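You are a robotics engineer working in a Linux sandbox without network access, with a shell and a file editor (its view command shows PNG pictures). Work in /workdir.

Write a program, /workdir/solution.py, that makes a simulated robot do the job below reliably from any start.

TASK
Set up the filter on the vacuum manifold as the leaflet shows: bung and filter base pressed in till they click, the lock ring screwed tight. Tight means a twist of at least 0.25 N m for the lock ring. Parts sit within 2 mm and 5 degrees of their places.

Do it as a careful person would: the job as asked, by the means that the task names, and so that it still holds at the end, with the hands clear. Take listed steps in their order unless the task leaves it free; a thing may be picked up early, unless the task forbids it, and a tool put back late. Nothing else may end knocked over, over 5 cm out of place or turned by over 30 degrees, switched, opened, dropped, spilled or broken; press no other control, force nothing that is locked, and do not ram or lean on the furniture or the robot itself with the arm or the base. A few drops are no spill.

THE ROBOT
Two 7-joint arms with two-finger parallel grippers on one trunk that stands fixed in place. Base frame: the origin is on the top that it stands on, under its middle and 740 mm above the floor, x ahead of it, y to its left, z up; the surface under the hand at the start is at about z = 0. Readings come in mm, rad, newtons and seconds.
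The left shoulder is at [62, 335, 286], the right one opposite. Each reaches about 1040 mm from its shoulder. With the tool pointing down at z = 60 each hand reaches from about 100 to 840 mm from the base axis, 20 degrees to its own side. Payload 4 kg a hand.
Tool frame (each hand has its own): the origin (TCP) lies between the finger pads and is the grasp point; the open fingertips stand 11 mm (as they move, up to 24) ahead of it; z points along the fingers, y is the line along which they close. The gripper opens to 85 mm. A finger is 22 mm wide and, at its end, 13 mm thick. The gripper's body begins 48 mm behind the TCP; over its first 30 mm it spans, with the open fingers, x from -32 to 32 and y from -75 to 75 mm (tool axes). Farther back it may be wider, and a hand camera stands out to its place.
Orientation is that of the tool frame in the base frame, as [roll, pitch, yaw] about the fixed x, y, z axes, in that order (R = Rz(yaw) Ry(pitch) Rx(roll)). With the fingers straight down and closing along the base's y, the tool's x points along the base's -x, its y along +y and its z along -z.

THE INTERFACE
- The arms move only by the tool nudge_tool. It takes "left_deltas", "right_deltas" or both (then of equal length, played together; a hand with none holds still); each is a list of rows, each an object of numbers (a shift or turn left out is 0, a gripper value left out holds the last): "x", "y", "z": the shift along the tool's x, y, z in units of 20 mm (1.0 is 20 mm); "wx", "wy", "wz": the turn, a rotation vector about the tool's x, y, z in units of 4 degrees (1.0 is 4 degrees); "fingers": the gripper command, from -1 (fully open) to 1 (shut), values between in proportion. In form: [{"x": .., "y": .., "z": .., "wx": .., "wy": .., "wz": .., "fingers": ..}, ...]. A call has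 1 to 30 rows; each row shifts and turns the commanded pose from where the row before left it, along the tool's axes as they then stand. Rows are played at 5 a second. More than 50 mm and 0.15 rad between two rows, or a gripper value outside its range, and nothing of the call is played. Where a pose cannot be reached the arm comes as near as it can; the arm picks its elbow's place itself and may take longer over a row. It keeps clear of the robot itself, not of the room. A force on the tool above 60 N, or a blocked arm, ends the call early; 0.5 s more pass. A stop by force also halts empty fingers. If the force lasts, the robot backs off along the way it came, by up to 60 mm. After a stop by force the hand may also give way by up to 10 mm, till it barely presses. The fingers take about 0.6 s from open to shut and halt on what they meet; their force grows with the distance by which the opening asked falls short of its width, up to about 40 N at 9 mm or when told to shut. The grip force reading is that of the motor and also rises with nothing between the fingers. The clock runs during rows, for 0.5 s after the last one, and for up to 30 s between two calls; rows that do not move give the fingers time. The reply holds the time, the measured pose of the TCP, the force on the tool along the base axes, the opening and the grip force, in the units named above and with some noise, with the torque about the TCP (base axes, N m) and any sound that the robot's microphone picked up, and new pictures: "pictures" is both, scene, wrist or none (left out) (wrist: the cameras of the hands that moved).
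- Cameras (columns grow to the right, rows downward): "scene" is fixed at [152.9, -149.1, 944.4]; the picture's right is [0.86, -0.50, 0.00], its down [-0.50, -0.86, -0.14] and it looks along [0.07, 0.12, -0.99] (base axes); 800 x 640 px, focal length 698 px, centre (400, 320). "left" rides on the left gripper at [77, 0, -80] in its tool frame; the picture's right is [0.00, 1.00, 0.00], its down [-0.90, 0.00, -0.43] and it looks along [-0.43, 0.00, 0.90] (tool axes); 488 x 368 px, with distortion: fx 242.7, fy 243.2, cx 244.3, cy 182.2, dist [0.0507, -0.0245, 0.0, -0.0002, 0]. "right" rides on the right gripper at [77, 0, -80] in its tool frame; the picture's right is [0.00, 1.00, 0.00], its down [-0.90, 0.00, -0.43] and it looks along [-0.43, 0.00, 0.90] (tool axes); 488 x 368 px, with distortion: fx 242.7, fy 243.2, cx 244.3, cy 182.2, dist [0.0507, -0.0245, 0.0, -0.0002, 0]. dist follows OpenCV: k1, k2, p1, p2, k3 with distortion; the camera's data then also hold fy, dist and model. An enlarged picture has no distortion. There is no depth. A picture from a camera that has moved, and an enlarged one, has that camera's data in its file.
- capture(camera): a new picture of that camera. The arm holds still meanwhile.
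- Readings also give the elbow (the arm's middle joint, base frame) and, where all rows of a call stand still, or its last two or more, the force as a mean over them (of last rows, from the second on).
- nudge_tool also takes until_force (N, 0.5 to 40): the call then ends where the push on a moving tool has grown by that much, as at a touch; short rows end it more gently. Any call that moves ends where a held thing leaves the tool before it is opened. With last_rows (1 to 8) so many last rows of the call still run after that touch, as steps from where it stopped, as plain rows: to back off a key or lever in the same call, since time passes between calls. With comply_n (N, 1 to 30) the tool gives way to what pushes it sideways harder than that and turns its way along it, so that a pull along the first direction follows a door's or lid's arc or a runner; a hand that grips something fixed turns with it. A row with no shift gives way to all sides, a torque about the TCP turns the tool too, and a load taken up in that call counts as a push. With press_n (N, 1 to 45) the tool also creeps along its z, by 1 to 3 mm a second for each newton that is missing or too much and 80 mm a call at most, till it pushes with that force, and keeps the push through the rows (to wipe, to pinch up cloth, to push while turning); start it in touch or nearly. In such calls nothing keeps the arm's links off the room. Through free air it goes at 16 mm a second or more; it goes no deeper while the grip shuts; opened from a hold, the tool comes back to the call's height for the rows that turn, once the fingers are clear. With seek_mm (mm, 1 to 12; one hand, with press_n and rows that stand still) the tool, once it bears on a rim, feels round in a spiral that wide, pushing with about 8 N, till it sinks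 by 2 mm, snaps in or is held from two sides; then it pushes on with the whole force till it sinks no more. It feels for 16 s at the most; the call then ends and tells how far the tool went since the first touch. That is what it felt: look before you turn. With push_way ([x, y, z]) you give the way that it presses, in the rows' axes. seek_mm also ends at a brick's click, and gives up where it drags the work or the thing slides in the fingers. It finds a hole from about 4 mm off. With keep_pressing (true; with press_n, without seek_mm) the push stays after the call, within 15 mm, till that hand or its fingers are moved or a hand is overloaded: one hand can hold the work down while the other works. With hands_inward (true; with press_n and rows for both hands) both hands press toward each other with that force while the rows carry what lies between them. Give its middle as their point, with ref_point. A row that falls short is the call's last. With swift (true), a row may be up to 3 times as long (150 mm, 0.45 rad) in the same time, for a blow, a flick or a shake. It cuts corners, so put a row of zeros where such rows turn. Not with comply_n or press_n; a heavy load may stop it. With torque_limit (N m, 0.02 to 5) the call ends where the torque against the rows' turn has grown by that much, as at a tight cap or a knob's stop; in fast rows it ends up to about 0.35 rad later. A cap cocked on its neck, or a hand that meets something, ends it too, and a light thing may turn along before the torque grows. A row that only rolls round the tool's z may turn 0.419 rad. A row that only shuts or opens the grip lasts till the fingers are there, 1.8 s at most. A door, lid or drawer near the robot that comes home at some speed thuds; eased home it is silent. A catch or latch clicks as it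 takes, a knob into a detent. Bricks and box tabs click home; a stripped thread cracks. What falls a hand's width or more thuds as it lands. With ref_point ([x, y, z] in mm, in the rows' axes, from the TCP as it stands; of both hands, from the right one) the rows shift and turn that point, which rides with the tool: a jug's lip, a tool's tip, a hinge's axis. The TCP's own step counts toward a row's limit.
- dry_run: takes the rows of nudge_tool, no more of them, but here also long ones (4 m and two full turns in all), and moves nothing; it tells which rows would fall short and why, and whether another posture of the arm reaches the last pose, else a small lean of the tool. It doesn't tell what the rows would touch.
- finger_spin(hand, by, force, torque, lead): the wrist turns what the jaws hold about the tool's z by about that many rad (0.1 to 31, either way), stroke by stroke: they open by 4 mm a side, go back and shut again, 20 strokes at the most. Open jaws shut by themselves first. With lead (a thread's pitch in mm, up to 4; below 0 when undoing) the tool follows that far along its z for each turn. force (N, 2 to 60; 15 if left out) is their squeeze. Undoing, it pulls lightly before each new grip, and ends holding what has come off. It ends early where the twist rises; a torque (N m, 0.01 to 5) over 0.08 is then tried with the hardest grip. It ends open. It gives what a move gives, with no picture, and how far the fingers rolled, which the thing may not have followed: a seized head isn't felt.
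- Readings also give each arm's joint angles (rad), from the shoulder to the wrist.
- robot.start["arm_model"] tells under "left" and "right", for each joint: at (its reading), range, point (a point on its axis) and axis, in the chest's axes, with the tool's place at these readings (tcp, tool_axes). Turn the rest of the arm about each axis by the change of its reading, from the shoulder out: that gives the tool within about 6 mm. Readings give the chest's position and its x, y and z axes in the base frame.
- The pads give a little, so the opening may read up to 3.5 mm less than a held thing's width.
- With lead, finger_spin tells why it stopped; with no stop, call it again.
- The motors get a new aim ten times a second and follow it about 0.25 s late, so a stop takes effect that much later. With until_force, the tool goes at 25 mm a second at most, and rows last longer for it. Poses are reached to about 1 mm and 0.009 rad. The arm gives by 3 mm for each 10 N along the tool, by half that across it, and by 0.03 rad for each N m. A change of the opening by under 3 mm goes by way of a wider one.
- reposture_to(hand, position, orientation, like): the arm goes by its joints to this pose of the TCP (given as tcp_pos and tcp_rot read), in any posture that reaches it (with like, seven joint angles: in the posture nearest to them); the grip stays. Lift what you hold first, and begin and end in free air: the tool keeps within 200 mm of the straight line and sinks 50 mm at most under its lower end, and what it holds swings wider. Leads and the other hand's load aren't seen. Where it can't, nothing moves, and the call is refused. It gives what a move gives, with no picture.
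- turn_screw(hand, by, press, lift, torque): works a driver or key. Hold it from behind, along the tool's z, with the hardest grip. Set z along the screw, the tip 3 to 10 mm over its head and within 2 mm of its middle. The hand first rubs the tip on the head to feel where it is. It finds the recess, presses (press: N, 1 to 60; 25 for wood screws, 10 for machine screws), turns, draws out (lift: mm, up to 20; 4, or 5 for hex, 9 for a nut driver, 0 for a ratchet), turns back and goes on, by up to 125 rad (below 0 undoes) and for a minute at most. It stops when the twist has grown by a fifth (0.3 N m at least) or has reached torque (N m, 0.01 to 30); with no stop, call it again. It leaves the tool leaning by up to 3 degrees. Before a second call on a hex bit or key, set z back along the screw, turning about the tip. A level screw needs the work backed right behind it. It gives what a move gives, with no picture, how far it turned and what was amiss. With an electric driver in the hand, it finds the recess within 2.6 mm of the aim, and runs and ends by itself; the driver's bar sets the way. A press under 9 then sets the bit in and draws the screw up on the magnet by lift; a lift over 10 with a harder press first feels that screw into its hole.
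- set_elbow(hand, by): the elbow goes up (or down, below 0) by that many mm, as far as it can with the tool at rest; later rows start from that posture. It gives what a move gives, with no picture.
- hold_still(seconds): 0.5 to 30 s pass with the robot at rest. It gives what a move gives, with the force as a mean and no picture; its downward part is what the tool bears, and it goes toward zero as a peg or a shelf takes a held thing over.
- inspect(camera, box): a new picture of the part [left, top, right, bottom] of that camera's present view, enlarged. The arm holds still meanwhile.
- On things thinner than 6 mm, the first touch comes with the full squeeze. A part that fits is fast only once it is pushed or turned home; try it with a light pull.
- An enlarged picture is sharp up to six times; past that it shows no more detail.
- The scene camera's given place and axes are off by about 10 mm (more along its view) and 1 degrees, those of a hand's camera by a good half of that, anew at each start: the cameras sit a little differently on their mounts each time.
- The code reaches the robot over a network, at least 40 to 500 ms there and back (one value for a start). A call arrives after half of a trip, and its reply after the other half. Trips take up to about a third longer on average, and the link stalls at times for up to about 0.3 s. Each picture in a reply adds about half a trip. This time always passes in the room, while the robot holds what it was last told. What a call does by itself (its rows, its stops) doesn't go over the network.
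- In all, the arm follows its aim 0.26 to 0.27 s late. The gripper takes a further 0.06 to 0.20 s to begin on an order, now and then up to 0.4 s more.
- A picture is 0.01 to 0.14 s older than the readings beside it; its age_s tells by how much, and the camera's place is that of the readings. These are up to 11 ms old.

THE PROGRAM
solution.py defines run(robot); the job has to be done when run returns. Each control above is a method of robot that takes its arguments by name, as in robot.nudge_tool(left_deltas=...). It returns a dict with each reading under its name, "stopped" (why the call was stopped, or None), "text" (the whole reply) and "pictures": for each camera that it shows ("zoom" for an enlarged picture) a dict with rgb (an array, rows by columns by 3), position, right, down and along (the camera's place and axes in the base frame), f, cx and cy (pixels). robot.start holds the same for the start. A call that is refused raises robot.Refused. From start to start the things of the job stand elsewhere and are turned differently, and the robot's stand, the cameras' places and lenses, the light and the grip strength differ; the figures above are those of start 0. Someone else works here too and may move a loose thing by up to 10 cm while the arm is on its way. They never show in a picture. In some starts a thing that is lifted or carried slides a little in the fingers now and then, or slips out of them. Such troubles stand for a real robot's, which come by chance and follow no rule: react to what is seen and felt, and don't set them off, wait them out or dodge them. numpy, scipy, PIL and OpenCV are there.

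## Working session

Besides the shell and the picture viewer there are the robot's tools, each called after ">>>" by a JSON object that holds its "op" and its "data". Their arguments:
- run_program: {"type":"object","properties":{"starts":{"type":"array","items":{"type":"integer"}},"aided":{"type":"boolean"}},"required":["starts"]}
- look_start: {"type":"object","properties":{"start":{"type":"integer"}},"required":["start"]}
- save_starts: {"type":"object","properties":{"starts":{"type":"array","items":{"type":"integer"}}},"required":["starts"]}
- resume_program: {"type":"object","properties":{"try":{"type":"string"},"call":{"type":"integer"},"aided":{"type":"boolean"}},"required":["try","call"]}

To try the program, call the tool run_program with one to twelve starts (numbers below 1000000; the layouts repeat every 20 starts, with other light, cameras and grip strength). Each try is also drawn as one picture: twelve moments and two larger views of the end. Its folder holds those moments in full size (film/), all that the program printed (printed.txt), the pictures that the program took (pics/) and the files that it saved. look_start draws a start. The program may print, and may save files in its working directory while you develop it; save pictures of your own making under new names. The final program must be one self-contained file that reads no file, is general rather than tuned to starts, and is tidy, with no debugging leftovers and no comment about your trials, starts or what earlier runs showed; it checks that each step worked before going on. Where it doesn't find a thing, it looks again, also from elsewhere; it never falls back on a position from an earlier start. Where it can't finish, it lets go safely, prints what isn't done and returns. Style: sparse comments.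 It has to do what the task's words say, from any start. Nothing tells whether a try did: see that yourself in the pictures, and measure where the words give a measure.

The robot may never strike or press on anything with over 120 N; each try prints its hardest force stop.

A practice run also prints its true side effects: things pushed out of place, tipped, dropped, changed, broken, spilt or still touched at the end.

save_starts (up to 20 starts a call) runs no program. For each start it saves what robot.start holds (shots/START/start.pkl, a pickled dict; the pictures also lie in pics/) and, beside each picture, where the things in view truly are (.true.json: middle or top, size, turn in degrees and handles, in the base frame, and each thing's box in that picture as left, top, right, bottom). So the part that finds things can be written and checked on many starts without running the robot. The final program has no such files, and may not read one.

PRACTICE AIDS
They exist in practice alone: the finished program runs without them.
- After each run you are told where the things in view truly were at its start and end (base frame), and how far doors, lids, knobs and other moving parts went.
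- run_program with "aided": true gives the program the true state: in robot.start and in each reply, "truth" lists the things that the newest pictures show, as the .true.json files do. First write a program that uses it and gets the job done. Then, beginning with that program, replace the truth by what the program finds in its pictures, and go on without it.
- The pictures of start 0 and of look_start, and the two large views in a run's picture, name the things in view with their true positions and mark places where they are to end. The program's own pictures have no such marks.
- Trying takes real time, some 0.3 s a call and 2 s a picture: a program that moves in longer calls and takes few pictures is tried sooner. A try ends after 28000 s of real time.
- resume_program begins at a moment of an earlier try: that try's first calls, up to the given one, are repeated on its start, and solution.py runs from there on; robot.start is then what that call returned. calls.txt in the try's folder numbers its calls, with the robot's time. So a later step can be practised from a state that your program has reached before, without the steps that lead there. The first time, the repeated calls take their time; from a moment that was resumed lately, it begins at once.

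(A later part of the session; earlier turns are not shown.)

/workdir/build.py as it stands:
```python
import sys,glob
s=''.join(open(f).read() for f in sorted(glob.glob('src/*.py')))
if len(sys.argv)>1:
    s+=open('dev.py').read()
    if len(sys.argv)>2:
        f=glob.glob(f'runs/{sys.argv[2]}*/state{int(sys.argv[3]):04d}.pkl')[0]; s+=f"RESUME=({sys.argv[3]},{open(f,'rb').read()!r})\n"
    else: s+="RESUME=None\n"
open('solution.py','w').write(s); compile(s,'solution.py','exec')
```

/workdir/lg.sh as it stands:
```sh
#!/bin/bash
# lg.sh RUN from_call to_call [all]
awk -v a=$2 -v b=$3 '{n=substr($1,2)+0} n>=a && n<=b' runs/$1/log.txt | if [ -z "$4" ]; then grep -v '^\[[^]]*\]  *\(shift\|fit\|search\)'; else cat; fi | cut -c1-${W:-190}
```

```bash
cd /workdir && cat t13.py fake.py t22.py && (OMP_NUM_THREADS=1 timeout 550 python3 t13.py 5 4 0 1 2 2>&1 | tail -30)
```

```text
from fake import *
for i in map(int,sys.argv[1:]):
    r,j=setup(i); t=time.time(); out=f'{i} port {j.axis[:2].round()} '
    try:
        for a in j.arms: j.park(a)
        for n in PARTS: j.things[n]=pose(j.axis+UP*PARTS[n].seat); j.stack.append(n)
        h,G=j.reach_in(j.side_grips(j.arms,(72,65),90,10),64); h.fingers(47); out+=f'hold {h.side} {desc(G)} m{h.margin(h.read("joint angles")):.2f} '
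        arm,=(a for a in j.arms if a is not h)
        strokes=j.side_grips([arm],(58,52),RING_HOME+RING_GRIP+3,10,np.linspace(0,STROKE,4))
        _,G=j.reach_in(strokes,72); gaps=[];ms=[]
        for k in range(10):
            arm.move([j.screwed(shifted(G,-3*UP),STROKE/9*k)]); B=arm.balls(arm.read('joint angles'),hand_balls(66),arm.pose); O=j.planner.others(arm); gaps.append((cdist(B[:,:3],O[:,:3])-B[:,3:]-O[:,3]).min()); ms.append(arm.margin(arm.read('joint angles')))
        out+=f'screw {desc(G)} gap {min(gaps):.0f} m{min(ms):.2f} '
        j.back_out(arm,72); j.park(arm); j.back_out(h,64); j.park(h)
        a,G=j.reach_in(j.side_grips(j.arms,(60,),80,back=24),46); out+=f'click {a.side} {desc(G)}'
    except Failed as e: out+='FAILED '+str(e)
    print(out,f'{time.time()-t:.0f}s',flush=True)
from tv import *
class Fake:
    """kinematics only"""
    class Refused(Exception): pass
    def __init__(s,i): s.start,s.T=start(i); s.r=dict(s.start); s.cmd={}
    def bind(s,j): s.arms={a.side:a for a in j.arms}; s.cmd={k:a.pose for k,a in s.arms.items()}
    def set(s,h,T,q):
        s.cmd[h]=T; s.r.update({h+'_tcp_pos':T[:3,3],h+'_tcp_rot':Rotation.from_matrix(T[:3,:3]).as_euler('xyz'),h+'_joint angles':q})
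    def nudge_tool(s,**k):
        h='left' if 'left_deltas' in k else 'right'; a=s.arms[h]; T=s.cmd[h]; q=np.array(s.r[h+'_joint angles'])
        for r in k[h+'_deltas']:
            T=T@pose([20*r.get(x,0) for x in 'xyz'],turn([np.radians(4*r.get('w'+x,0)) for x in 'xyz'])); q=a.solve(q,T)
            if a.margin(q)<0: print('  LIMIT',h,q)
            if 'fingers' in r: s.r[h+'_opening']=max((1-r['fingers'])*42.5,s.width)
        s.set(h,T,q); return dict(s.r,text='',stopped=None)
    width=0
    def reposture_to(s,hand,position,orientation,like):
        s.set(hand,pose(position,Rotation.from_euler('xyz',orientation).as_matrix()),np.array(like)); return dict(s.r,text='',stopped=None)
def desc(T): return f"h{heading_of(np.cross(T[:3,1],-UP)):.0f}/t{np.degrees(np.arcsin(np.clip(T[2,0],-1,1))):.0f}"
def setup(i):
    r=Fake(i); j=Job(r); r.bind(j); th=pickle.load(open(f'tmp/things{i}.pkl','rb')); T=r.T
    off=np.r_[SHAPES['stand'].centre(th['stand'])[:2]-T[NM['stand']]['centre'][:2],0]
    L=T[NM['leaflet']]; A=leaning(L['yaw']+90); j.things['leaflet']=pose(np.r_[L['centre'][:2],0]-A[:,0]*96.5,A)
    M=th['manifold']; M=M if M[0,1]>0 else M@pose((0,0,0),leaning(180)); j.things['manifold']=shifted(M,-off); j.things['stand']=shifted(th['stand'],-off); j.axis=j.things['manifold'][:3,3]; j.things['port']=pose(j.axis)
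    for n in PARTS: j.things[n]=SHAPES[n].resting(np.array(T[NM[n]]['centre'][:2]),0,180*(n=='base' and i==5),38*(n=='disc'))
    return r,j
from fake import *
# grips near awkward places
import itertools
for i,name,spot,tilt,head,floor in eval(sys.argv[1]):
    r,j=setup(i); t=time.time()
    for a in j.arms: j.park(a)
    for n in PARTS:
        if n==name: break
        j.things[n]=pose(j.axis+UP*PARTS[n].seat); j.stack.append(n)
    spot=np.array(spot,float) if len(spot)==2 else carried(j.things['manifold'],np.array(spot,float))[:2]
    j.things[name]=SHAPES[name].resting(spot,head,tilt,floor)
    try:
        c,w=j.planner.plan(j.grips(name,j.arms),2*SHAPES[name].radius+14,j.touching(name)); out=f'{c.arm.side} {desc(c.stops[1])} cost {c.cost}'
    except Failed as e: out='NO'
    print(i,name,spot.round(),tilt,head,out,'parks',[a.pose[:2,3].round() for a in j.arms],f'{time.time()-t:.0f}s',flush=True)
5 port [295.  86.] hold left h-116/t72 m0.27 screw h122/t52 gap 8 m0.10 click left h-134/t60 7s
4 port [300. 120.] hold left h-116/t72 m0.50 screw h134/t58 gap 7 m0.13 click left h-98/t60 9s
0 port [353. -34.] hold left h-116/t72 m0.26 screw h134/t58 gap 7 m0.26 click right h98/t60 7s
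1 port [351.  69.] hold right h116/t72 m0.57 screw h-98/t58 gap 7 m0.30 click left h-98/t60 8s
2 port [348. -31.] hold right h116/t72 m0.53 screw h-104/t58 gap 7 m0.41 click right h98/t60 7s
```

```bash
cd /workdir && (OMP_NUM_THREADS=1 timeout 550 python3 t13.py 3 6 7 8 9 10 11 12 13 14 15 16 17 18 19 2>&1 | tail -30); python3 build.py dev; cp -r src tmp/src_038
```

```text
3 port [350.  69.] hold right h116/t72 m0.32 screw h-110/t58 gap 7 m0.48 click left h-104/t60 7s
6 port [250. -29.] hold right h122/t72 m0.42 screw h-122/t58 gap 7 m0.38 click left h-128/t60 7s
7 port [348.  71.] hold left h-116/t72 m0.29 screw h122/t52 gap 8 m0.09 click right h104/t60 7s
8 port [349.  69.] hold right h116/t72 m0.32 screw h-110/t58 gap 7 m0.39 click left h-110/t60 7s
9 port [347. -23.] hold left h-116/t72 m0.42 screw h134/t58 gap 7 m0.29 click right h98/t60 6s
10 port [348.  71.] hold left h-116/t72 m0.64 screw h122/t52 gap 8 m0.08 click left h-98/t60 8s
11 port [347. -30.] hold right h116/t72 m0.48 screw h-104/t58 gap 7 m0.42 click left h-104/t60 8s
12 port [347. -29.] hold right h116/t72 m0.64 screw h-110/t58 gap 7 m0.40 click right h98/t60 10s
13 port [347.  70.] hold right h116/t72 m0.19 screw h-110/t58 gap 7 m0.47 click left h-104/t60 9s
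14 port [347.  71.] hold left h-116/t72 m0.45 screw h134/t58 gap 7 m0.21 click right h104/t60 10s
15 port [350. -30.] hold right h116/t72 m0.44 screw h-104/t58 gap 7 m0.43 click left h-98/t60 10s
16 port [346.  69.] hold left h-116/t72 m0.55 screw h134/t58 gap 7 m0.19 click left h-98/t60 8s
17 port [344.  70.] hold right h116/t72 m0.23 screw h-110/t58 gap 7 m0.23 click left h-104/t60 8s
18 port [352.  71.] hold left h-116/t72 m0.50 screw h134/t58 gap 7 m0.29 click left h-98/t60 8s
19 port [298.  20.] hold left h-116/t72 m0.48 screw h152/t58 gap 7 m0.44 click right h116/t60 7s
```

>>> {"op": "run_program", "data": {"starts": [45,42,43,48,49,50], "aided": false}}

```text
start 45: the program ran to its end; ended at 1822 s after 866 calls; force stops 0; side effects: none; picture: runs/038_start45/film.png
truly, at the start (base frame, mm): sintered filter disc middle [171.0, -26.0, 42.0], turned -106.0 degrees; filter funnel middle [152.0, 163.0, 43.0], turned 57.0 degrees; rubber bung middle [425.0, 283.0, 15.0], turned 164.0 degrees; filter base middle [302.0, -65.0, 36.0], turned -156.0 degrees; lock ring middle [286.0, 227.0, 11.0], turned 170.0 degrees; filter leaflet middle [462.0, -98.0, 133.0], turned -140.0 degrees; test vial middle [506.0, 371.0, 31.0], turned -135.0 degrees; test vial middle [555.0, 421.0, 31.0], turned -135.0 degrees; black vial cap middle [463.0, 414.0, 7.0], turned -135.0 degrees; black vial cap middle [513.0, 463.0, 7.0], turned -135.0 degrees; test vial middle [605.0, 470.0, 31.0], turned -135.0 degrees; black vial cap middle [562.0, 513.0, 7.0], turned -135.0 degrees; clear case cover middle [627.0, 313.0, 52.0], turned -135.0 degrees; filter parts stand middle [204.0, -36.0, 19.0], turned -106.0 degrees
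truly, at the end (base frame, mm): sintered filter disc middle [297.0, 85.0, 126.0], turned -107.0 degrees; filter funnel middle [296.0, 85.0, 169.0], turned 37.0 degrees; rubber bung middle [297.0, 85.0, 63.0], turned -137.0 degrees; filter base middle [297.0, 85.0, 90.0], turned -33.0 degrees; lock ring middle [297.0, 85.0, 126.0], turned 171.0 degrees; filter leaflet middle [462.0, -98.0, 133.0], turned -140.0 degrees; black vial cap middle [513.0, 463.0, 7.0], turned -135.0 degrees; black vial cap middle [463.0, 414.0, 7.0], turned -135.0 degrees; test vial middle [555.0, 421.0, 31.0], turned -135.0 degrees; test vial middle [506.0, 371.0, 31.0], turned -135.0 degrees; black vial cap middle [562.0, 513.0, 7.0], turned -135.0 degrees; test vial middle [605.0, 470.0, 31.0], turned -135.0 degrees
Trouble: the bung isn't where it seemed to be.
Trouble: the left arm met something (stopped in row 4 (left hand): the force on the tool changed by as much as was asked; the commanded pose now lies on the row's line, as far along as the tool got).
Trouble: the left arm met something (stopped in row 7 (left hand): the force on the tool changed by as much as was asked; the commanded pose now lies on the row's line, as far along as the tool got).
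Trouble: the left arm met something (stopped in row 4 (left hand): the force on the tool changed by as much as was asked; the commanded pose now lies on the row's line, as far along as the tool got).
Trouble: the left arm met something (stopped in row 9 (left hand): the force on the tool changed by as much as was asked; the commanded pose now lies on the row's line, as far along as the tool got).
Trouble: the left arm met something (stopped in row 4 (left hand): the force on the tool changed by as much as was asked; the commanded pose now lies on the row's line, as far along as the tool got).
Trouble: the disc doesn't sit right.
The filter is set up.
sounds ['snap', 'pop', 'snap', 'pop', 'snap', 'snap', 'pop', 'snap'] calls 866 pics 70 cpu 216 time 1821.6

start 42: the program ran to its end; ended at 982 s after 421 calls; force stops 0; side effects: none; picture: runs/038_start42/film.png
truly, at the start (base frame, mm): sintered filter disc middle [386.0, -180.0, 42.0], turned -81.0 degrees; filter funnel middle [267.0, 166.0, 43.0], turned 159.0 degrees; rubber bung middle [251.0, -12.0, 15.0], turned -44.0 degrees; filter base middle [270.0, -150.0, 36.0], turned -17.0 degrees; lock ring middle [176.0, 73.0, 11.0], turned 98.0 degrees; filter leaflet middle [612.0, -15.0, 133.0], turned -91.0 degrees; clear case cover middle [422.0, 365.0, 52.0], turned -90.0 degrees; test vial middle [295.0, 320.0, 31.0], turned -90.0 degrees; filter parts stand middle [420.0, -175.0, 19.0], turned -81.0 degrees; test vial middle [295.0, 390.0, 31.0], turned -90.0 degrees; black vial cap middle [235.0, 320.0, 7.0], turned -90.0 degrees; black vial cap middle [235.0, 390.0, 7.0], turned -90.0 degrees; test vial middle [295.0, 460.0, 31.0], turned -90.0 degrees
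truly, at the end (base frame, mm): sintered filter disc middle [350.0, -30.0, 126.0], turned -51.0 degrees; filter funnel middle [350.0, -30.0, 169.0], turned 143.0 degrees; rubber bung middle [350.0, -30.0, 63.0], turned -104.0 degrees; filter base middle [350.0, -30.0, 90.0], turned -3.0 degrees; lock ring middle [350.0, -30.0, 126.0], turned 89.0 degrees; clear case cover middle [422.0, 365.0, 52.0], turned -90.0 degrees; test vial middle [295.0, 460.0, 31.0], turned -90.0 degrees; test kit case middle [350.0, 640.0, 16.0], turned -90.0 degrees; kit leaflet middle [634.0, 640.0, 133.0], turned -90.0 degrees; test vial middle [295.0, 390.0, 31.0], turned -90.0 degrees; black vial cap middle [235.0, 460.0, 7.0], turned -90.0 degrees
The filter is set up.
sounds ['snap', 'snap', 'pop', 'snap'] calls 421 pics 39 cpu 116 time 982.1

start 43: the program ran to its end; ended at 961 s after 408 calls; force stops 0; side effects: none; picture: runs/038_start43/film.png
truly, at the start (base frame, mm): sintered filter disc middle [314.0, -91.0, 42.0], turned -85.0 degrees; filter funnel middle [329.0, 183.0, 43.0], turned -1.0 degrees; rubber bung middle [278.0, 80.0, 15.0], turned 133.0 degrees; filter base middle [276.0, -209.0, 36.0], turned -103.0 degrees; lock ring middle [176.0, 92.0, 11.0], turned 127.0 degrees; filter leaflet middle [583.0, 88.0, 133.0], turned -92.0 degrees; filter parts stand middle [349.0, -88.0, 19.0], turned -85.0 degrees; clear case cover middle [422.0, 465.0, 52.0], turned -90.0 degrees; test vial middle [295.0, 420.0, 31.0], turned -90.0 degrees; black vial cap middle [235.0, 420.0, 7.0], turned -90.0 degrees
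truly, at the end (base frame, mm): sintered filter disc middle [350.0, 70.0, 126.0], turned -86.0 degrees; filter funnel middle [350.0, 70.0, 169.0], turned -19.0 degrees; rubber bung middle [350.0, 70.0, 63.0], turned 58.0 degrees; filter base middle [350.0, 70.0, 90.0], turned -74.0 degrees; lock ring middle [350.0, 70.0, 126.0], turned 103.0 degrees; clear case cover middle [422.0, 465.0, 52.0], turned -90.0 degrees; test vial middle [295.0, 560.0, 31.0], turned -90.0 degrees; test vial middle [295.0, 490.0, 31.0], turned -90.0 degrees; test vial middle [295.0, 420.0, 31.0], turned -90.0 degrees; black vial cap middle [235.0, 490.0, 7.0], turned -90.0 degrees; kit leaflet middle [634.0, 740.0, 133.0], turned -90.0 degrees
The filter is set up.
sounds ['snap', 'snap', 'pop', 'snap'] calls 408 pics 39 cpu 123 time 961.0

start 48: the program ran to its end; ended at 956 s after 415 calls; force stops 0; side effects: none; picture: runs/038_start48/film.png
truly, at the start (base frame, mm): sintered filter disc middle [346.0, -113.0, 42.0], turned -84.0 degrees; filter funnel middle [438.0, 57.0, 43.0], turned 30.0 degrees; rubber bung middle [318.0, 202.0, 15.0], turned -88.0 degrees; filter base middle [289.0, 52.0, 36.0], turned -161.0 degrees; lock ring middle [220.0, -96.0, 11.0], turned -178.0 degrees; filter leaflet middle [598.0, -28.0, 133.0], turned -85.0 degrees; clear case cover middle [422.0, 465.0, 52.0], turned -90.0 degrees; filter parts stand middle [381.0, -110.0, 19.0], turned -84.0 degrees; test vial middle [295.0, 420.0, 31.0], turned -90.0 degrees; black vial cap middle [235.0, 420.0, 7.0], turned -90.0 degrees; test vial middle [295.0, 490.0, 31.0], turned -90.0 degrees; black vial cap middle [235.0, 490.0, 7.0], turned -90.0 degrees
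truly, at the end (base frame, mm): sintered filter disc middle [350.0, 69.0, 126.0], turned -98.0 degrees; filter funnel middle [350.0, 69.0, 169.0], turned 30.0 degrees; rubber bung middle [350.0, 70.0, 63.0], turned -26.0 degrees; filter base middle [350.0, 70.0, 90.0], turned -144.0 degrees; lock ring middle [350.0, 70.0, 126.0], turned 176.0 degrees; clear case cover middle [422.0, 465.0, 52.0], turned -90.0 degrees; test vial middle [295.0, 560.0, 31.0], turned -90.0 degrees; test vial middle [295.0, 490.0, 31.0], turned -90.0 degrees; test vial middle [295.0, 420.0, 31.0], turned -90.0 degrees; black vial cap middle [235.0, 560.0, 7.0], turned -90.0 degrees; black vial cap middle [235.0, 490.0, 7.0], turned -90.0 degrees; test kit case middle [350.0, 740.0, 16.0], turned -90.0 degrees; kit leaflet middle [634.0, 740.0, 133.0], turned -90.0 degrees
The filter is set up.
sounds ['snap', 'snap', 'pop', 'snap'] calls 415 pics 42 cpu 138 time 955.8

start 49: the program ran to its end; ended at 1009 s after 441 calls; force stops 0; side effects: none; picture: runs/038_start49/film.png
truly, at the start (base frame, mm): sintered filter disc middle [250.0, -189.0, 42.0], turned -91.0 degrees; filter funnel middle [336.0, 193.0, 43.0], turned -136.0 degrees; rubber bung middle [251.0, 93.0, 15.0], turned -174.0 degrees; filter base middle [405.0, -132.0, 36.0], turned -23.0 degrees; lock ring middle [200.0, -28.0, 11.0], turned 100.0 degrees; filter leaflet middle [563.0, -111.0, 133.0], turned -91.0 degrees; clear case cover middle [422.0, 365.0, 52.0], turned -90.0 degrees; test vial middle [295.0, 320.0, 31.0], turned -90.0 degrees; filter parts stand middle [285.0, -190.0, 19.0], turned -91.0 degrees; test vial middle [295.0, 390.0, 31.0], turned -90.0 degrees;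 black vial cap middle [235.0, 320.0, 7.0], turned -90.0 degrees; black vial cap middle [235.0, 390.0, 7.0], turned -90.0 degrees; test vial middle [295.0, 460.0, 31.0], turned -90.0 degrees
truly, at the end (base frame, mm): sintered filter disc middle [350.0, -30.0, 126.0], turned -80.0 degrees; filter funnel middle [350.0, -30.0, 169.0], turned -153.0 degrees; rubber bung middle [350.0, -30.0, 63.0], turned -117.0 degrees; filter base middle [350.0, -30.0, 90.0], turned -10.0 degrees; lock ring middle [350.0, -30.0, 126.0], turned 89.0 degrees; clear case cover middle [422.0, 365.0, 52.0], turned -90.0 degrees; test vial middle [295.0, 460.0, 31.0], turned -90.0 degrees; kit leaflet middle [634.0, 640.0, 133.0], turned -90.0 degrees; test kit case middle [350.0, 640.0, 16.0], turned -90.0 degrees; test vial middle [295.0, 390.0, 31.0], turned -90.0 degrees; black vial cap middle [235.0, 460.0, 7.0], turned -90.0 degrees
The filter is set up.
sounds ['snap', 'snap', 'pop', 'snap'] calls 441 pics 41 cpu 137 time 1008.5

start 50: the program ran to its end; ended at 942 s after 408 calls; force stops 0; side effects: none; picture: runs/038_start50/film.png
truly, at the start (base frame, mm): sintered filter disc middle [330.0, -152.0, 42.0], turned -65.0 degrees; filter funnel middle [417.0, 234.0, 43.0], turned 11.0 degrees; rubber bung middle [216.0, -15.0, 15.0], turned -179.0 degrees; filter base middle [292.0, 195.0, 36.0], turned 98.0 degrees; lock ring middle [448.0, 51.0, 11.0], turned -169.0 degrees; clear case cover middle [422.0, 465.0, 52.0], turned -90.0 degrees; filter parts stand middle [361.0, -137.0, 19.0], turned -65.0 degrees; test vial middle [295.0, 420.0, 31.0], turned -90.0 degrees; filter leaflet middle [605.0, 80.0, 133.0], turned -91.0 degrees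; test vial middle [295.0, 490.0, 31.0], turned -90.0 degrees; black vial cap middle [235.0, 420.0, 7.0], turned -90.0 degrees; test vial middle [295.0, 560.0, 31.0], turned -90.0 degrees; black vial cap middle [235.0, 490.0, 7.0], turned -90.0 degrees
truly, at the end (base frame, mm): sintered filter disc middle [350.0, 69.0, 126.0], turned -63.0 degrees; filter funnel middle [351.0, 70.0, 169.0], turned -4.0 degrees; rubber bung middle [350.0, 70.0, 63.0], turned 150.0 degrees; filter base middle [350.0, 70.0, 90.0], turned 83.0 degrees; lock ring middle [350.0, 70.0, 126.0], turned -171.0 degrees; clear case cover middle [422.0, 465.0, 52.0], turned -90.0 degrees; test vial middle [295.0, 560.0, 31.0], turned -90.0 degrees; test vial middle [295.0, 490.0, 31.0], turned -90.0 degrees; test vial middle [295.0, 420.0, 31.0], turned -90.0 degrees; black vial cap middle [235.0, 490.0, 7.0], turned -90.0 degrees; kit leaflet middle [634.0, 740.0, 133.0], turned -90.0 degrees; test kit case middle [350.0, 740.0, 16.0], turned -90.0 degrees
The filter is set up.
sounds ['snap', 'snap', 'pop', 'snap'] calls 408 pics 41 cpu 149 time 941.7
```

```bash
cd /workdir && W=200 ./lg.sh 038_start45 0 900 | grep -v "fingers\|twist\|adjust_cam" | head -190
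```

```text
[1 0s cpu7]   noticed ['leaflet', 'manifold']
[1 0s cpu7] === step; stack [] []
[1 0s cpu8]   plan left [400. 540. 410.] h0 t0 way [410] from q [ 0.21  0.22  0.63  1.52 -0.13  1.44 -2.71] 0.4s
[2 14s cpu8]   plan right [ 350. -240.  410.] h60 t0 way [410] from q [ 0.86  0.41 -0.    1.18  0.    1.55  2.28] 0.4s
[3 19s cpu8] find_port
[4 19s cpu9]   noticed ['leaflet', 'manifold']
[4 19s cpu9]   plan left [277. 112. 256.] h-46 t0 way [256] from q [-0.33  0.21  0.29  1.3  -0.06  1.65  0.61] 0.1s
[6 24s cpu10]   noticed ['manifold']
[7 24s cpu12]   plan left [352.  65. 236.] h-126 t0 way [236] from q [ 0.37  0.08 -0.43  1.97  0.04  1.1  -0.02] 0.3s
[9 31s cpu13]   plan left [285.  95. 136.] h-126 t0 way [136] from q [ 0.28  0.34 -0.61  1.75  0.21  1.12  1.24] 0.2s
[11 35s cpu15]   plan left [318.  78. 121.] h-46 t0 way [121] from q [ 0.35  0.37 -0.58  2.13  0.3   0.72  1.07] 0.3s
[13 41s cpu17]   plan left [287.  91. 136.] h34 t0 way [136] from q [ 0.63  0.4  -0.19  2.06  0.12  0.7  -0.08] 0.3s
[15 47s cpu18]   plan left [307.  25. 236.] h34 t0 way [236] from q [ 0.94  0.31  0.16  2.14 -0.07  0.69 -1.33] 0.2s
[17 51s cpu20]   plan left [400. 540. 410.] h0 t0 way [410] from q [ 1.    0.27  0.15  1.78 -0.05  1.09 -1.43] 0.7s
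[18 58s cpu21]   plan right [287.  68. 256.] h61 t0 way [256] from q [ 0.63 -0.04  0.32  1.58  0.01  1.6   0.74] 0.2s
[20 62s cpu22]   plan right [294. 139. 236.] h-19 t0 way [236] from q [ 1.09  0.4   0.07  1.51 -0.03  1.23  0.04] 0.3s
[22 68s cpu24]   plan right [292.  71. 136.] h-19 t0 way [136] from q [ 1.32  0.58  0.38  1.32 -0.22  1.28 -1.27] 0.2s
[24 72s cpu26]   plan right [298. 107. 121.] h61 t0 way [121] from q [ 1.28  0.56  0.35  1.72 -0.23  0.9  -1.16] 0.3s
[26 78s cpu28]   plan right [295.  74. 136.] h141 t0 way [136] from q [ 1.06  0.63 -0.02  1.6   0.02  0.9  -0.02] 0.3s
[28 83s cpu30]   plan right [351. 112. 236.] h141 t0 way [236] from q [ 0.78  0.6  -0.4   1.68  0.28  0.92  1.18] 0.4s
[30 88s cpu32] === step; stack [] []
[30 88s cpu32]   plan right [ 350. -240.  410.] h60 t0 way [410] from q [ 0.75  0.62 -0.42  1.28  0.25  1.29  1.29] 0.7s
[32 95s cpu44]   noticed ['stand', 'bung', 'base', 'disc', 'funnel', 'ring']
[32 95s cpu44] take bung
[32 95s cpu47]   plan left [431. 280.  78.] h45 t0 way [78] from q [ 0.06  0.24  0.83  1.32 -0.17  1.66  0.75] 2.9s
[32 95s cpu48]   plan left [431. 280. 250.] h45 t0 way [250] from q [ 0.06  0.24  0.83  1.32 -0.17  1.66  0.75] 0.7s
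[34 114s cpu49]   noticed ['bung', 'ring']
[34 114s cpu50]   plan left [425. 283.  78.] h60 t0 way [78] from q [ 0.71  0.25  0.72  1.82 -0.18  1.13 -0.71] 1.4s
[36 119s cpu51] FAILED in take the bung isn't where it seemed to be
[36 119s cpu51] === step; stack [] []
[36 119s cpu51]   plan left [400. 540. 410.] h0 t0 way [410] from q [ 0.56  0.55  0.61  2.09 -0.52  0.65 -0.64] 0.7s
[38 125s cpu54]   noticed ['stand', 'bung', 'base', 'disc', 'funnel', 'ring']
[38 125s cpu54] take bung
[38 125s cpu57]   plan left [426. 227.  78.] h-30 t0 way [78] from q [ 0.01  0.23  0.76  1.32 -0.16  1.65  0.72] 2.7s
[38 125s cpu57]   plan left [426. 227. 250.] h-30 t0 way [250] from q [ 0.01  0.23  0.76  1.32 -0.16  1.65  0.72] 0.3s
[40 134s cpu58]   noticed ['bung', 'ring']
[40 134s cpu59]   plan left [421. 230.  78.] h-30 t0 way [78] from q [ 0.54  0.23  0.33  1.79 -0.09  1.14  0.35] 1.3s
[49 151s cpu60] put_on left
[49 151s cpu61]   plan left [296.  84. 153.] h45 t0 way [153, 153, 153] from q [ 0.47  0.47  0.28  2.06 -0.22  0.63  0.48] 1.4s
[52 158s cpu62]   gauge bung foot [ 0.39  0.   42.1 ] -> [ 0.   -0.02 42.32] turned 0.2
[58 170s cpu62]    ! ["stopped in row 12 (left hand): the force on the tool changed by as much as was asked; the commanded pose now lies on the row's line, as far along as t"]
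[60 174s cpu62]    ! ["stopped in row 4 (left hand): the force on the tool changed by as much as was asked; the commanded pose now lies on the row's line, as far along as th"]
[62 178s cpu62]    ! ['heard: snap', "stopped in row 9 (left hand): the force on the tool changed by as much as was asked; the commanded pose now lies on the row's line, as far along as th"]
[64 180s cpu62]    ! ["stopped in row 2 (left hand): the force on the tool changed by as much as was asked; the commanded pose now lies on the row's line, as far along as th"]
[67 185s cpu62]   sink push 8.4 at [296.6  84.3  90.4] over 4.6 F [ 0.32 -1.36  7.77] foot-axis [-0.06 -0.38 48.08] 0.1s
[67 185s cpu62] let_go left
[70 190s cpu62] === step; stack ['bung'] ['snap']
[70 190s cpu63]   plan left [400. 540. 410.] h0 t0 way [410] from q [ 1.27  0.36  0.59  2.12 -0.28  0.74 -1.28] 0.7s
[72 196s cpu67]   noticed ['stand', 'base', 'disc', 'funnel', 'ring']
[72 196s cpu67] take base
[72 196s cpu68]   plan right [291. -61. 120.] h150 t-30 way [120] from q [ 0.24 -0.03 -0.06  1.57  0.    1.6   0.74] 1.2s
[72 196s cpu69]   plan right [298. -65. 250.] h150 t0 way [250] from q [ 0.24 -0.03 -0.06  1.57  0.    1.6   0.74] 1.1s
[74 206s cpu73]   noticed ['stand', 'base', 'disc']
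[74 206s cpu74]   plan right [295. -61. 120.] h150 t-30 way [120] from q [ 0.51  0.2  -0.38  1.85  0.08  1.11  1.7 ] 0.7s
[83 228s cpu75] put_down right
[84 228s cpu77]   gauge base foot [-23.33   0.   -24.32] -> [-23.74   0.12 -23.63] turned 0.1
[84 228s cpu79]   plan right [458. 177. 122.] h61 t60 way [122, 122, 122] from q [1.38 0.55 0.13 2.14 0.72 0.7  0.74] 2.1s
[87 246s cpu79]    ! ["stopped in row 12 (right hand): the force on the tool changed by as much as was asked; the commanded pose now lies on the row's line, as far along as "]
[87 246s cpu79]   sink push 2.3 at [460.2 179.9  31.8] over 5.5 F [ 0.87 -0.13  1.47] foot-axis [147.44  66.78  22.93] 0.0s
[87 246s cpu79] let_go right
[90 251s cpu79] === step; stack ['bung'] ['snap']
[90 251s cpu80]   plan right [ 350. -240.  410.] h60 t0 way [410] from q [ 0.36  1.02 -0.63  2.05  0.   -0.79  0.61] 0.6s
[92 256s cpu84]   noticed ['stand', 'base', 'disc', 'funnel', 'ring']
[92 256s cpu84] take base
[92 256s cpu84]   plan left [482. 200.  94.] h59 t-30 way [94] from q [ 0.23  0.3   1.13  1.32 -0.27  1.68  0.84] 0.2s
[92 256s cpu85]   plan left [468. 178. 250.] h60 t0 way [250] from q [ 0.23  0.3   1.13  1.32 -0.27  1.68  0.84] 1.0s
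[94 266s cpu88]   noticed ['base', 'ring']
[94 266s cpu88]   plan left [477. 205.  94.] h61 t-30 way [94] from q [ 1.14  0.58  1.26  1.65 -0.57  1.34 -0.84] 0.2s
[99 278s cpu88]    ! ["stopped in row 4 (left hand): the force on the tool changed by as much as was asked; the commanded pose now lies on the row's line, as far along as th"]
[99 278s cpu88] FAILED in take the left arm met something (stopped in row 4 (left hand): the force on the tool changed by as much as was asked; the commanded pose now lies on the row's line, as far al
[99 278s cpu88] === step; stack ['bung'] ['snap']
[99 278s cpu89]   plan left [400. 540. 410.] h0 t0 way [410] from q [ 0.45  0.97  0.79  1.71 -1.04  1.36 -0.25] 0.4s
[101 283s cpu94]   noticed ['stand', 'base', 'disc', 'funnel', 'ring']
[101 283s cpu94] take base
[101 283s cpu95]   plan left [483. 203.  94.] h-121 t45 way [94] from q [ 0.14  0.27  0.99  1.32 -0.23  1.67  0.81] 0.7s
[101 283s cpu95]   plan left [468. 178. 250.] h-120 t0 way [250] from q [ 0.14  0.27  0.99  1.32 -0.23  1.67  0.81] 0.8s
[103 295s cpu98]   noticed ['base']
[103 295s cpu99]   plan left [479. 208.  94.] h-119 t45 way [94] from q [ 0.64  0.37  0.39  1.62 -0.15  1.19  1.88] 1.2s
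[107 306s cpu99]    ! ["stopped in row 7 (left hand): the force on the tool changed by as much as was asked; the commanded pose now lies on the row's line, as far along as th"]
[107 306s cpu99] FAILED in take the left arm met something (stopped in row 7 (left hand): the force on the tool changed by as much as was asked; the commanded pose now lies on the row's line, as far a
[107 306s cpu99] === step; stack ['bung'] ['snap']
[107 306s cpu100]   plan left [400. 540. 410.] h-60 t0 way [410] from q [-0.05  0.96  0.15  1.57 -0.74  1.29  2.7 ] 0.5s
[109 311s cpu104]   noticed ['stand', 'base', 'disc', 'funnel', 'ring']
[109 311s cpu104] take base
[109 311s cpu105]   plan left [482. 200.  94.] h59 t-30 way [94] from q [-0.05  0.23  0.69  1.32 -0.15  1.65  1.77] 0.2s
[109 311s cpu106]   plan left [468. 178. 250.] h60 t0 way [250] from q [-0.05  0.23  0.69  1.32 -0.15  1.65  1.77] 1.5s
[111 323s cpu110]   noticed ['base']
[111 323s cpu110]   plan left [478. 205.  94.] h61 t-30 way [94] from q [ 0.88  0.41  0.75  1.62 -0.29  1.22 -1.13] 0.4s
[116 336s cpu111]    ! ["stopped in row 4 (left hand): the force on the tool changed by as much as was asked; the commanded pose now lies on the row's line, as far along as th"]
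[116 336s cpu111] FAILED in take the left arm met something (stopped in row 4 (left hand): the force on the tool changed by as much as was asked; the commanded pose now lies on the row's line, as far 
[116 336s cpu111] === step; stack ['bung'] ['snap']
[116 336s cpu111]   plan left [400. 540. 410.] h0 t0 way [410] from q [ 0.26  0.87  0.45  1.71 -0.85  1.15 -0.4 ] 0.6s
[118 341s cpu116]   noticed ['stand', 'base', 'disc', 'funnel', 'ring']
[118 341s cpu116] take base
[118 341s cpu117]   plan left [483. 203.  96.] h-121 t45 way [96] from q [-0.12  0.23  0.59  1.31 -0.13  1.65  0.69] 0.7s
[118 341s cpu118]   plan left [468. 178. 250.] h-120 t0 way [250] from q [-0.12  0.23  0.59  1.31 -0.13  1.65  0.69] 1.0s
[120 353s cpu120]   noticed ['base']
[120 353s cpu121]   plan left [479. 207.  96.] h-119 t45 way [96] from q [0.37 0.35 0.01 1.62 0.   1.18 1.74] 0.9s
[124 364s cpu121]    ! ["stopped in row 9 (left hand): the force on the tool changed by as much as was asked; the commanded pose now lies on the row's line, as far along as th"]
[124 364s cpu121] FAILED in take the left arm met something (stopped in row 9 (left hand): the force on the tool changed by as much as was asked; the commanded pose now lies on the row's line, as far 
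[124 364s cpu121] === step; stack ['bung'] ['snap']
[124 364s cpu122]   plan left [400. 540. 410.] h-60 t0 way [410, 410, 410] from q [-0.22  0.97 -0.15  1.55 -0.54  1.17  2.53] 0.7s
[126 371s cpu127]   noticed ['stand', 'base', 'disc', 'funnel', 'ring']
[126 371s cpu127] take base
[126 371s cpu127]   plan left [481. 200.  96.] h59 t-30 way [96] from q [-0.44  0.21  0.16  1.31 -0.04  1.63  1.65] 0.1s
[126 371s cpu128]   plan left [468. 178. 250.] h60 t0 way [250] from q [-0.44  0.21  0.16  1.31 -0.04  1.63  1.65] 1.0s
[128 382s cpu131]   noticed ['base']
[128 382s cpu132]   plan left [478. 206.  96.] h61 t-30 way [96] from q [ 0.42  0.35  0.1   1.6  -0.04  1.19 -1.36] 0.3s
[133 395s cpu132]    ! ["stopped in row 4 (left hand): the force on the tool changed by as much as was asked; the commanded pose now lies on the row's line, as far along as th"]
[133 395s cpu132] FAILED in take the left arm met something (stopped in row 4 (left hand): the force on the tool changed by as much as was asked; the commanded pose now lies on the row's line, as far 
[133 395s cpu132] === step; stack ['bung'] ['snap']
[133 395s cpu132]   plan left [400. 540. 410.] h0 t0 way [410] from q [-0.04  0.84 -0.02  1.69 -0.52  0.96 -0.67] 0.5s
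[135 400s cpu136]   noticed ['stand', 'base', 'disc', 'funnel', 'ring']
[135 400s cpu136] take base
[135 400s cpu137]   plan left [477. 194.  96.] h-121 t0 way [96] from q [-0.51  0.21  0.05  1.3  -0.01  1.64  0.56] 0.8s
[135 400s cpu138]   plan left [468. 178. 250.] h-120 t0 way [250] from q [-0.51  0.21  0.05  1.3  -0.01  1.64  0.56] 0.3s
[137 411s cpu139]   noticed ['base']
[137 411s cpu139]   plan left [474. 199.  96.] h-119 t0 way [96] from q [ 0.01  0.39 -0.49  1.61  0.2   1.2   1.55] 0.4s
[146 428s cpu140] put_on left
[146 428s cpu140]   plan left [312.  89. 179.] h16 t-90 way [260, 'J', 179] from q [ 0.03  0.61 -0.4   1.84  0.34  0.76  1.46] 0.6s
[151 443s cpu142]   gauge base foot [56.17  0.   15.64] -> [55.46 -0.03 16.12] turned 0.3
[157 455s cpu142]    ! ['the left forearm leant on something, up to 7 N', "stopped in row 10 (left hand): the force on the tool changed by as much as was asked; the commanded pose now lies on the row'
[158 457s cpu142]    ! ['the left forearm leant on something, up to 7 N']
[159 459s cpu142]    ! ['the left forearm leant on something, up to 18 N', 'heard: pop', "stopped in row 7 (left hand): the force on the tool changed by as much as was asked; the commanded pose now li
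[160 461s cpu142]    ! ['the left forearm leant on something, up to 11 N']
[161 463s cpu142]    ! ['the left forearm leant on something, up to 25 N', "stopped in row 7 (left hand): the force on the tool changed by as much as was asked; the commanded pose now lies on the row'
[162 464s cpu142]    ! ['the left forearm leant on something, up to 13 N']
[163 466s cpu142]    ! ['the left forearm leant on something, up to 20 N', "stopped in row 6 (left hand): the force on the tool changed by as much as was asked; the commanded pose now lies on the row'
[164 468s cpu142]    ! ['the left forearm leant on something, up to 13 N']
[165 470s cpu142]    ! ['the left forearm leant on something, up to 20 N', "stopped in row 5 (left hand): the force on the tool changed by as much as was asked; the commanded pose now lies on the row'
[166 471s cpu142]    ! ['the left forearm leant on something, up to 12 N']
[167 474s cpu142]    ! ['the left forearm leant on something, up to 27 N', "stopped in row 8 (left hand): the force on the tool changed by as much as was asked; the commanded pose now lies on the row'
[168 475s cpu142]    ! ['the left forearm leant on something, up to 17 N']
[169 476s cpu142]    ! ['the left forearm leant on something, up to 23 N', "stopped in row 3 (left hand): the force on the tool changed by as much as was asked; the commanded pose now lies on the row'
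[170 478s cpu142]    ! ['the left forearm leant on something, up to 19 N']
[171 480s cpu142]    ! ['the left forearm leant on something, up to 25 N', "stopped in row 5 (left hand): the force on the tool changed by as much as was asked; the commanded pose now lies on the row'
[172 481s cpu142]    ! ['the left forearm leant on something, up to 15 N']
[173 483s cpu142]    ! ['the left forearm leant on something, up to 18 N', "stopped in row 5 (left hand): the force on the tool changed by as much as was asked; the commanded pose now lies on the row'
[174 485s cpu142]    ! ['the left forearm leant on something, up to 12 N']
[175 487s cpu142]    ! ['the left forearm leant on something, up to 30 N', "stopped in row 8 (left hand): the force on the tool changed by as much as was asked; the commanded pose now lies on the row'
[176 489s cpu142]    ! ['the left forearm leant on something, up to 15 N']
[177 491s cpu142]    ! ['the left forearm leant on something, up to 24 N', "stopped in row 6 (left hand): the force on the tool changed by as much as was asked; the commanded pose now lies on the row'
[178 492s cpu142]    ! ['the left forearm leant on something, up to 14 N']
[179 496s cpu142]    ! ['the left forearm leant on something, up to 42 N', "stopped in row 12 (left hand): the force on the tool changed by as much as was asked; the commanded pose now lies on the row
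[180 497s cpu142]    ! ['the left forearm leant on something, up to 19 N']
[181 499s cpu142]    ! ['the left forearm leant on something, up to 38 N', "stopped in row 8 (left hand): the force on the tool changed by as much as was asked; the commanded pose now lies on the row'
[182 501s cpu142]    ! ['the left forearm leant on something, up to 24 N']
[183 502s cpu142]    ! ['the left forearm leant on something, up to 28 N', "stopped in row 4 (left hand): the force on the tool changed by as much as was asked; the commanded pose now lies on the row'
[184 504s cpu142]    ! ['the left forearm leant on something, up to 14 N']
[185 506s cpu142]    ! ['the left forearm leant on something, up to 36 N', "stopped in row 8 (left hand): the force on the tool changed by as much as was asked; the commanded pose now lies on the row'
[186 508s cpu142]    ! ['the left forearm leant on something, up to 22 N']
[187 510s cpu142]    ! ['the left forearm leant on something, up to 33 N', "stopped in row 6 (left hand): the force on the tool changed by as much as was asked; the commanded pose now lies on the row'
[188 512s cpu142]    ! ['the left forearm leant on something, up to 18 N']
[189 514s cpu142]    ! ['the left forearm leant on something, up to 35 N', "stopped in row 7 (left hand): the force on the tool changed by as much as was asked; the commanded pose now lies on the row'
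[190 515s cpu142]    ! ['the left forearm leant on something, up to 20 N']
[191 518s cpu142]    ! ['the left forearm leant on something, up to 39 N', "stopped in row 10 (left hand): the force on the tool changed by as much as was asked; the commanded pose now lies on the row
[192 520s cpu142]    ! ['the left forearm leant on something, up to 14 N']
[193 521s cpu142]    ! ['the left forearm leant on something, up to 18 N', "stopped in row 5 (left hand): the force on the tool changed by as much as was asked; the commanded pose now lies on the row'
[194 523s cpu142]    ! ['the left forearm leant on something, up to 13 N']
[195 525s cpu142]    ! ['the left forearm leant on something, up to 20 N', "stopped in row 5 (left hand): the force on the tool changed by as much as was asked; the commanded pose now lies on the row'
[196 526s cpu142]    ! ['the left forearm leant on something, up to 11 N']
[197 528s cpu142]    ! ['the left forearm leant on something, up to 19 N', "stopped in row 5 (left hand): the force on the tool changed by as much as was asked; the commanded pose now lies on the row'
[198 529s cpu142]    ! ['the left forearm leant on something, up to 11 N']
[199 532s cpu142]    ! ['the left forearm leant on something, up to 23 N', "stopped in row 8 (left hand): the force on the tool changed by as much as was asked; the commanded pose now lies on the row'
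[200 533s cpu142]    ! ['the left forearm leant on something, up to 16 N']
[201 535s cpu142]    ! ['the left forearm leant on something, up to 27 N', "stopped in row 6 (left hand): the force on the tool changed by as much as was asked; the commanded pose now lies on the row'
[202 537s cpu142]    ! ['the left forearm leant on something, up to 16 N']
[203 540s cpu142]    ! ['the left forearm leant on something, up to 40 N', "stopped in row 10 (left hand): the force on the tool changed by as much as was asked; the commanded pose now lies on the row
[204 541s cpu142]    ! ['the left forearm leant on something, up to 19 N']
[205 543s cpu142]    ! ['the left forearm leant on something, up to 33 N', "stopped in row 6 (left hand): the force on the tool changed by as much as was asked; the commanded pose now lies on the row'
[206 545s cpu142]    ! ['the left forearm leant on something, up to 20 N']
[207 546s cpu142]    ! ['the left forearm leant on something, up to 26 N', "stopped in row 4 (left hand): the force on the tool changed by as much as was asked; the commanded pose now lies on the row'
[208 548s cpu142]    ! ['the left forearm leant on something, up to 12 N']
[209 550s cpu142]    ! ['the left forearm leant on something, up to 21 N', "stopped in row 4 (left hand): the force on the tool changed by as much as was asked; the commanded pose now lies on the row'
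[210 551s cpu142]    ! ['the left forearm leant on something, up to 12 N']
[211 553s cpu142]    ! ['the left forearm leant on something, up to 19 N', "stopped in row 5 (left hand): the force on the tool changed by as much as was asked; the commanded pose now lies on the row'
[212 554s cpu142]    ! ['the left forearm leant on something, up to 13 N']
[213 557s cpu142]    ! ['the left forearm leant on something, up to 27 N', "stopped in row 9 (left hand): the force on the tool changed by as much as was asked; the commanded pose now lies on the row'
[214 558s cpu142]    ! ['the left forearm leant on something, up to 12 N']
[215 561s cpu142]    ! ['the left forearm leant on something, up to 24 N', "stopped in row 8 (left hand): the force on the tool changed by as much as was asked; the commanded pose now lies on the row'
[216 562s cpu142]    ! ['the left forearm leant on something, up to 13 N']
[216 562s cpu142]   sink push 0.2 at [312.7  89.4 118.1] over 13.1 F [-0.96  0.68 -0.78] foot-axis [ 2.4  -0.11 62.1 ] 0.5s
[217 565s cpu142]    ! ['the left forearm leant on something, up to 12 N']
[219 567s cpu145]   gauge base foot [55.46 -0.03 16.12] -> [55.38 -0.03 16.43] turned 0.3
[225 582s cpu145]    ! ['the left forearm leant on something, up to 13 N']
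[226 584s cpu145]    ! ['the left forearm leant on something, up to 22 N', "stopped in row 6 (left hand): the force on the tool changed by as much as was asked; the commanded pose now lies on the row'
[227 585s cpu145]    ! ['the left forearm leant on something, up to 14 N']
[228 587s cpu145]    ! ['the left forearm leant on something, up to 25 N', "stopped in row 7 (left hand): the force on the tool changed by as much as was asked; the commanded pose now lies on the row'
[229 589s cpu145]    ! ['the left forearm leant on something, up to 14 N']
[230 591s cpu145]    ! ['the left forearm leant on something, up to 29 N', "stopped in row 8 (left hand): the force on the tool changed by as much as was asked; the commanded pose now lies on the row'
```

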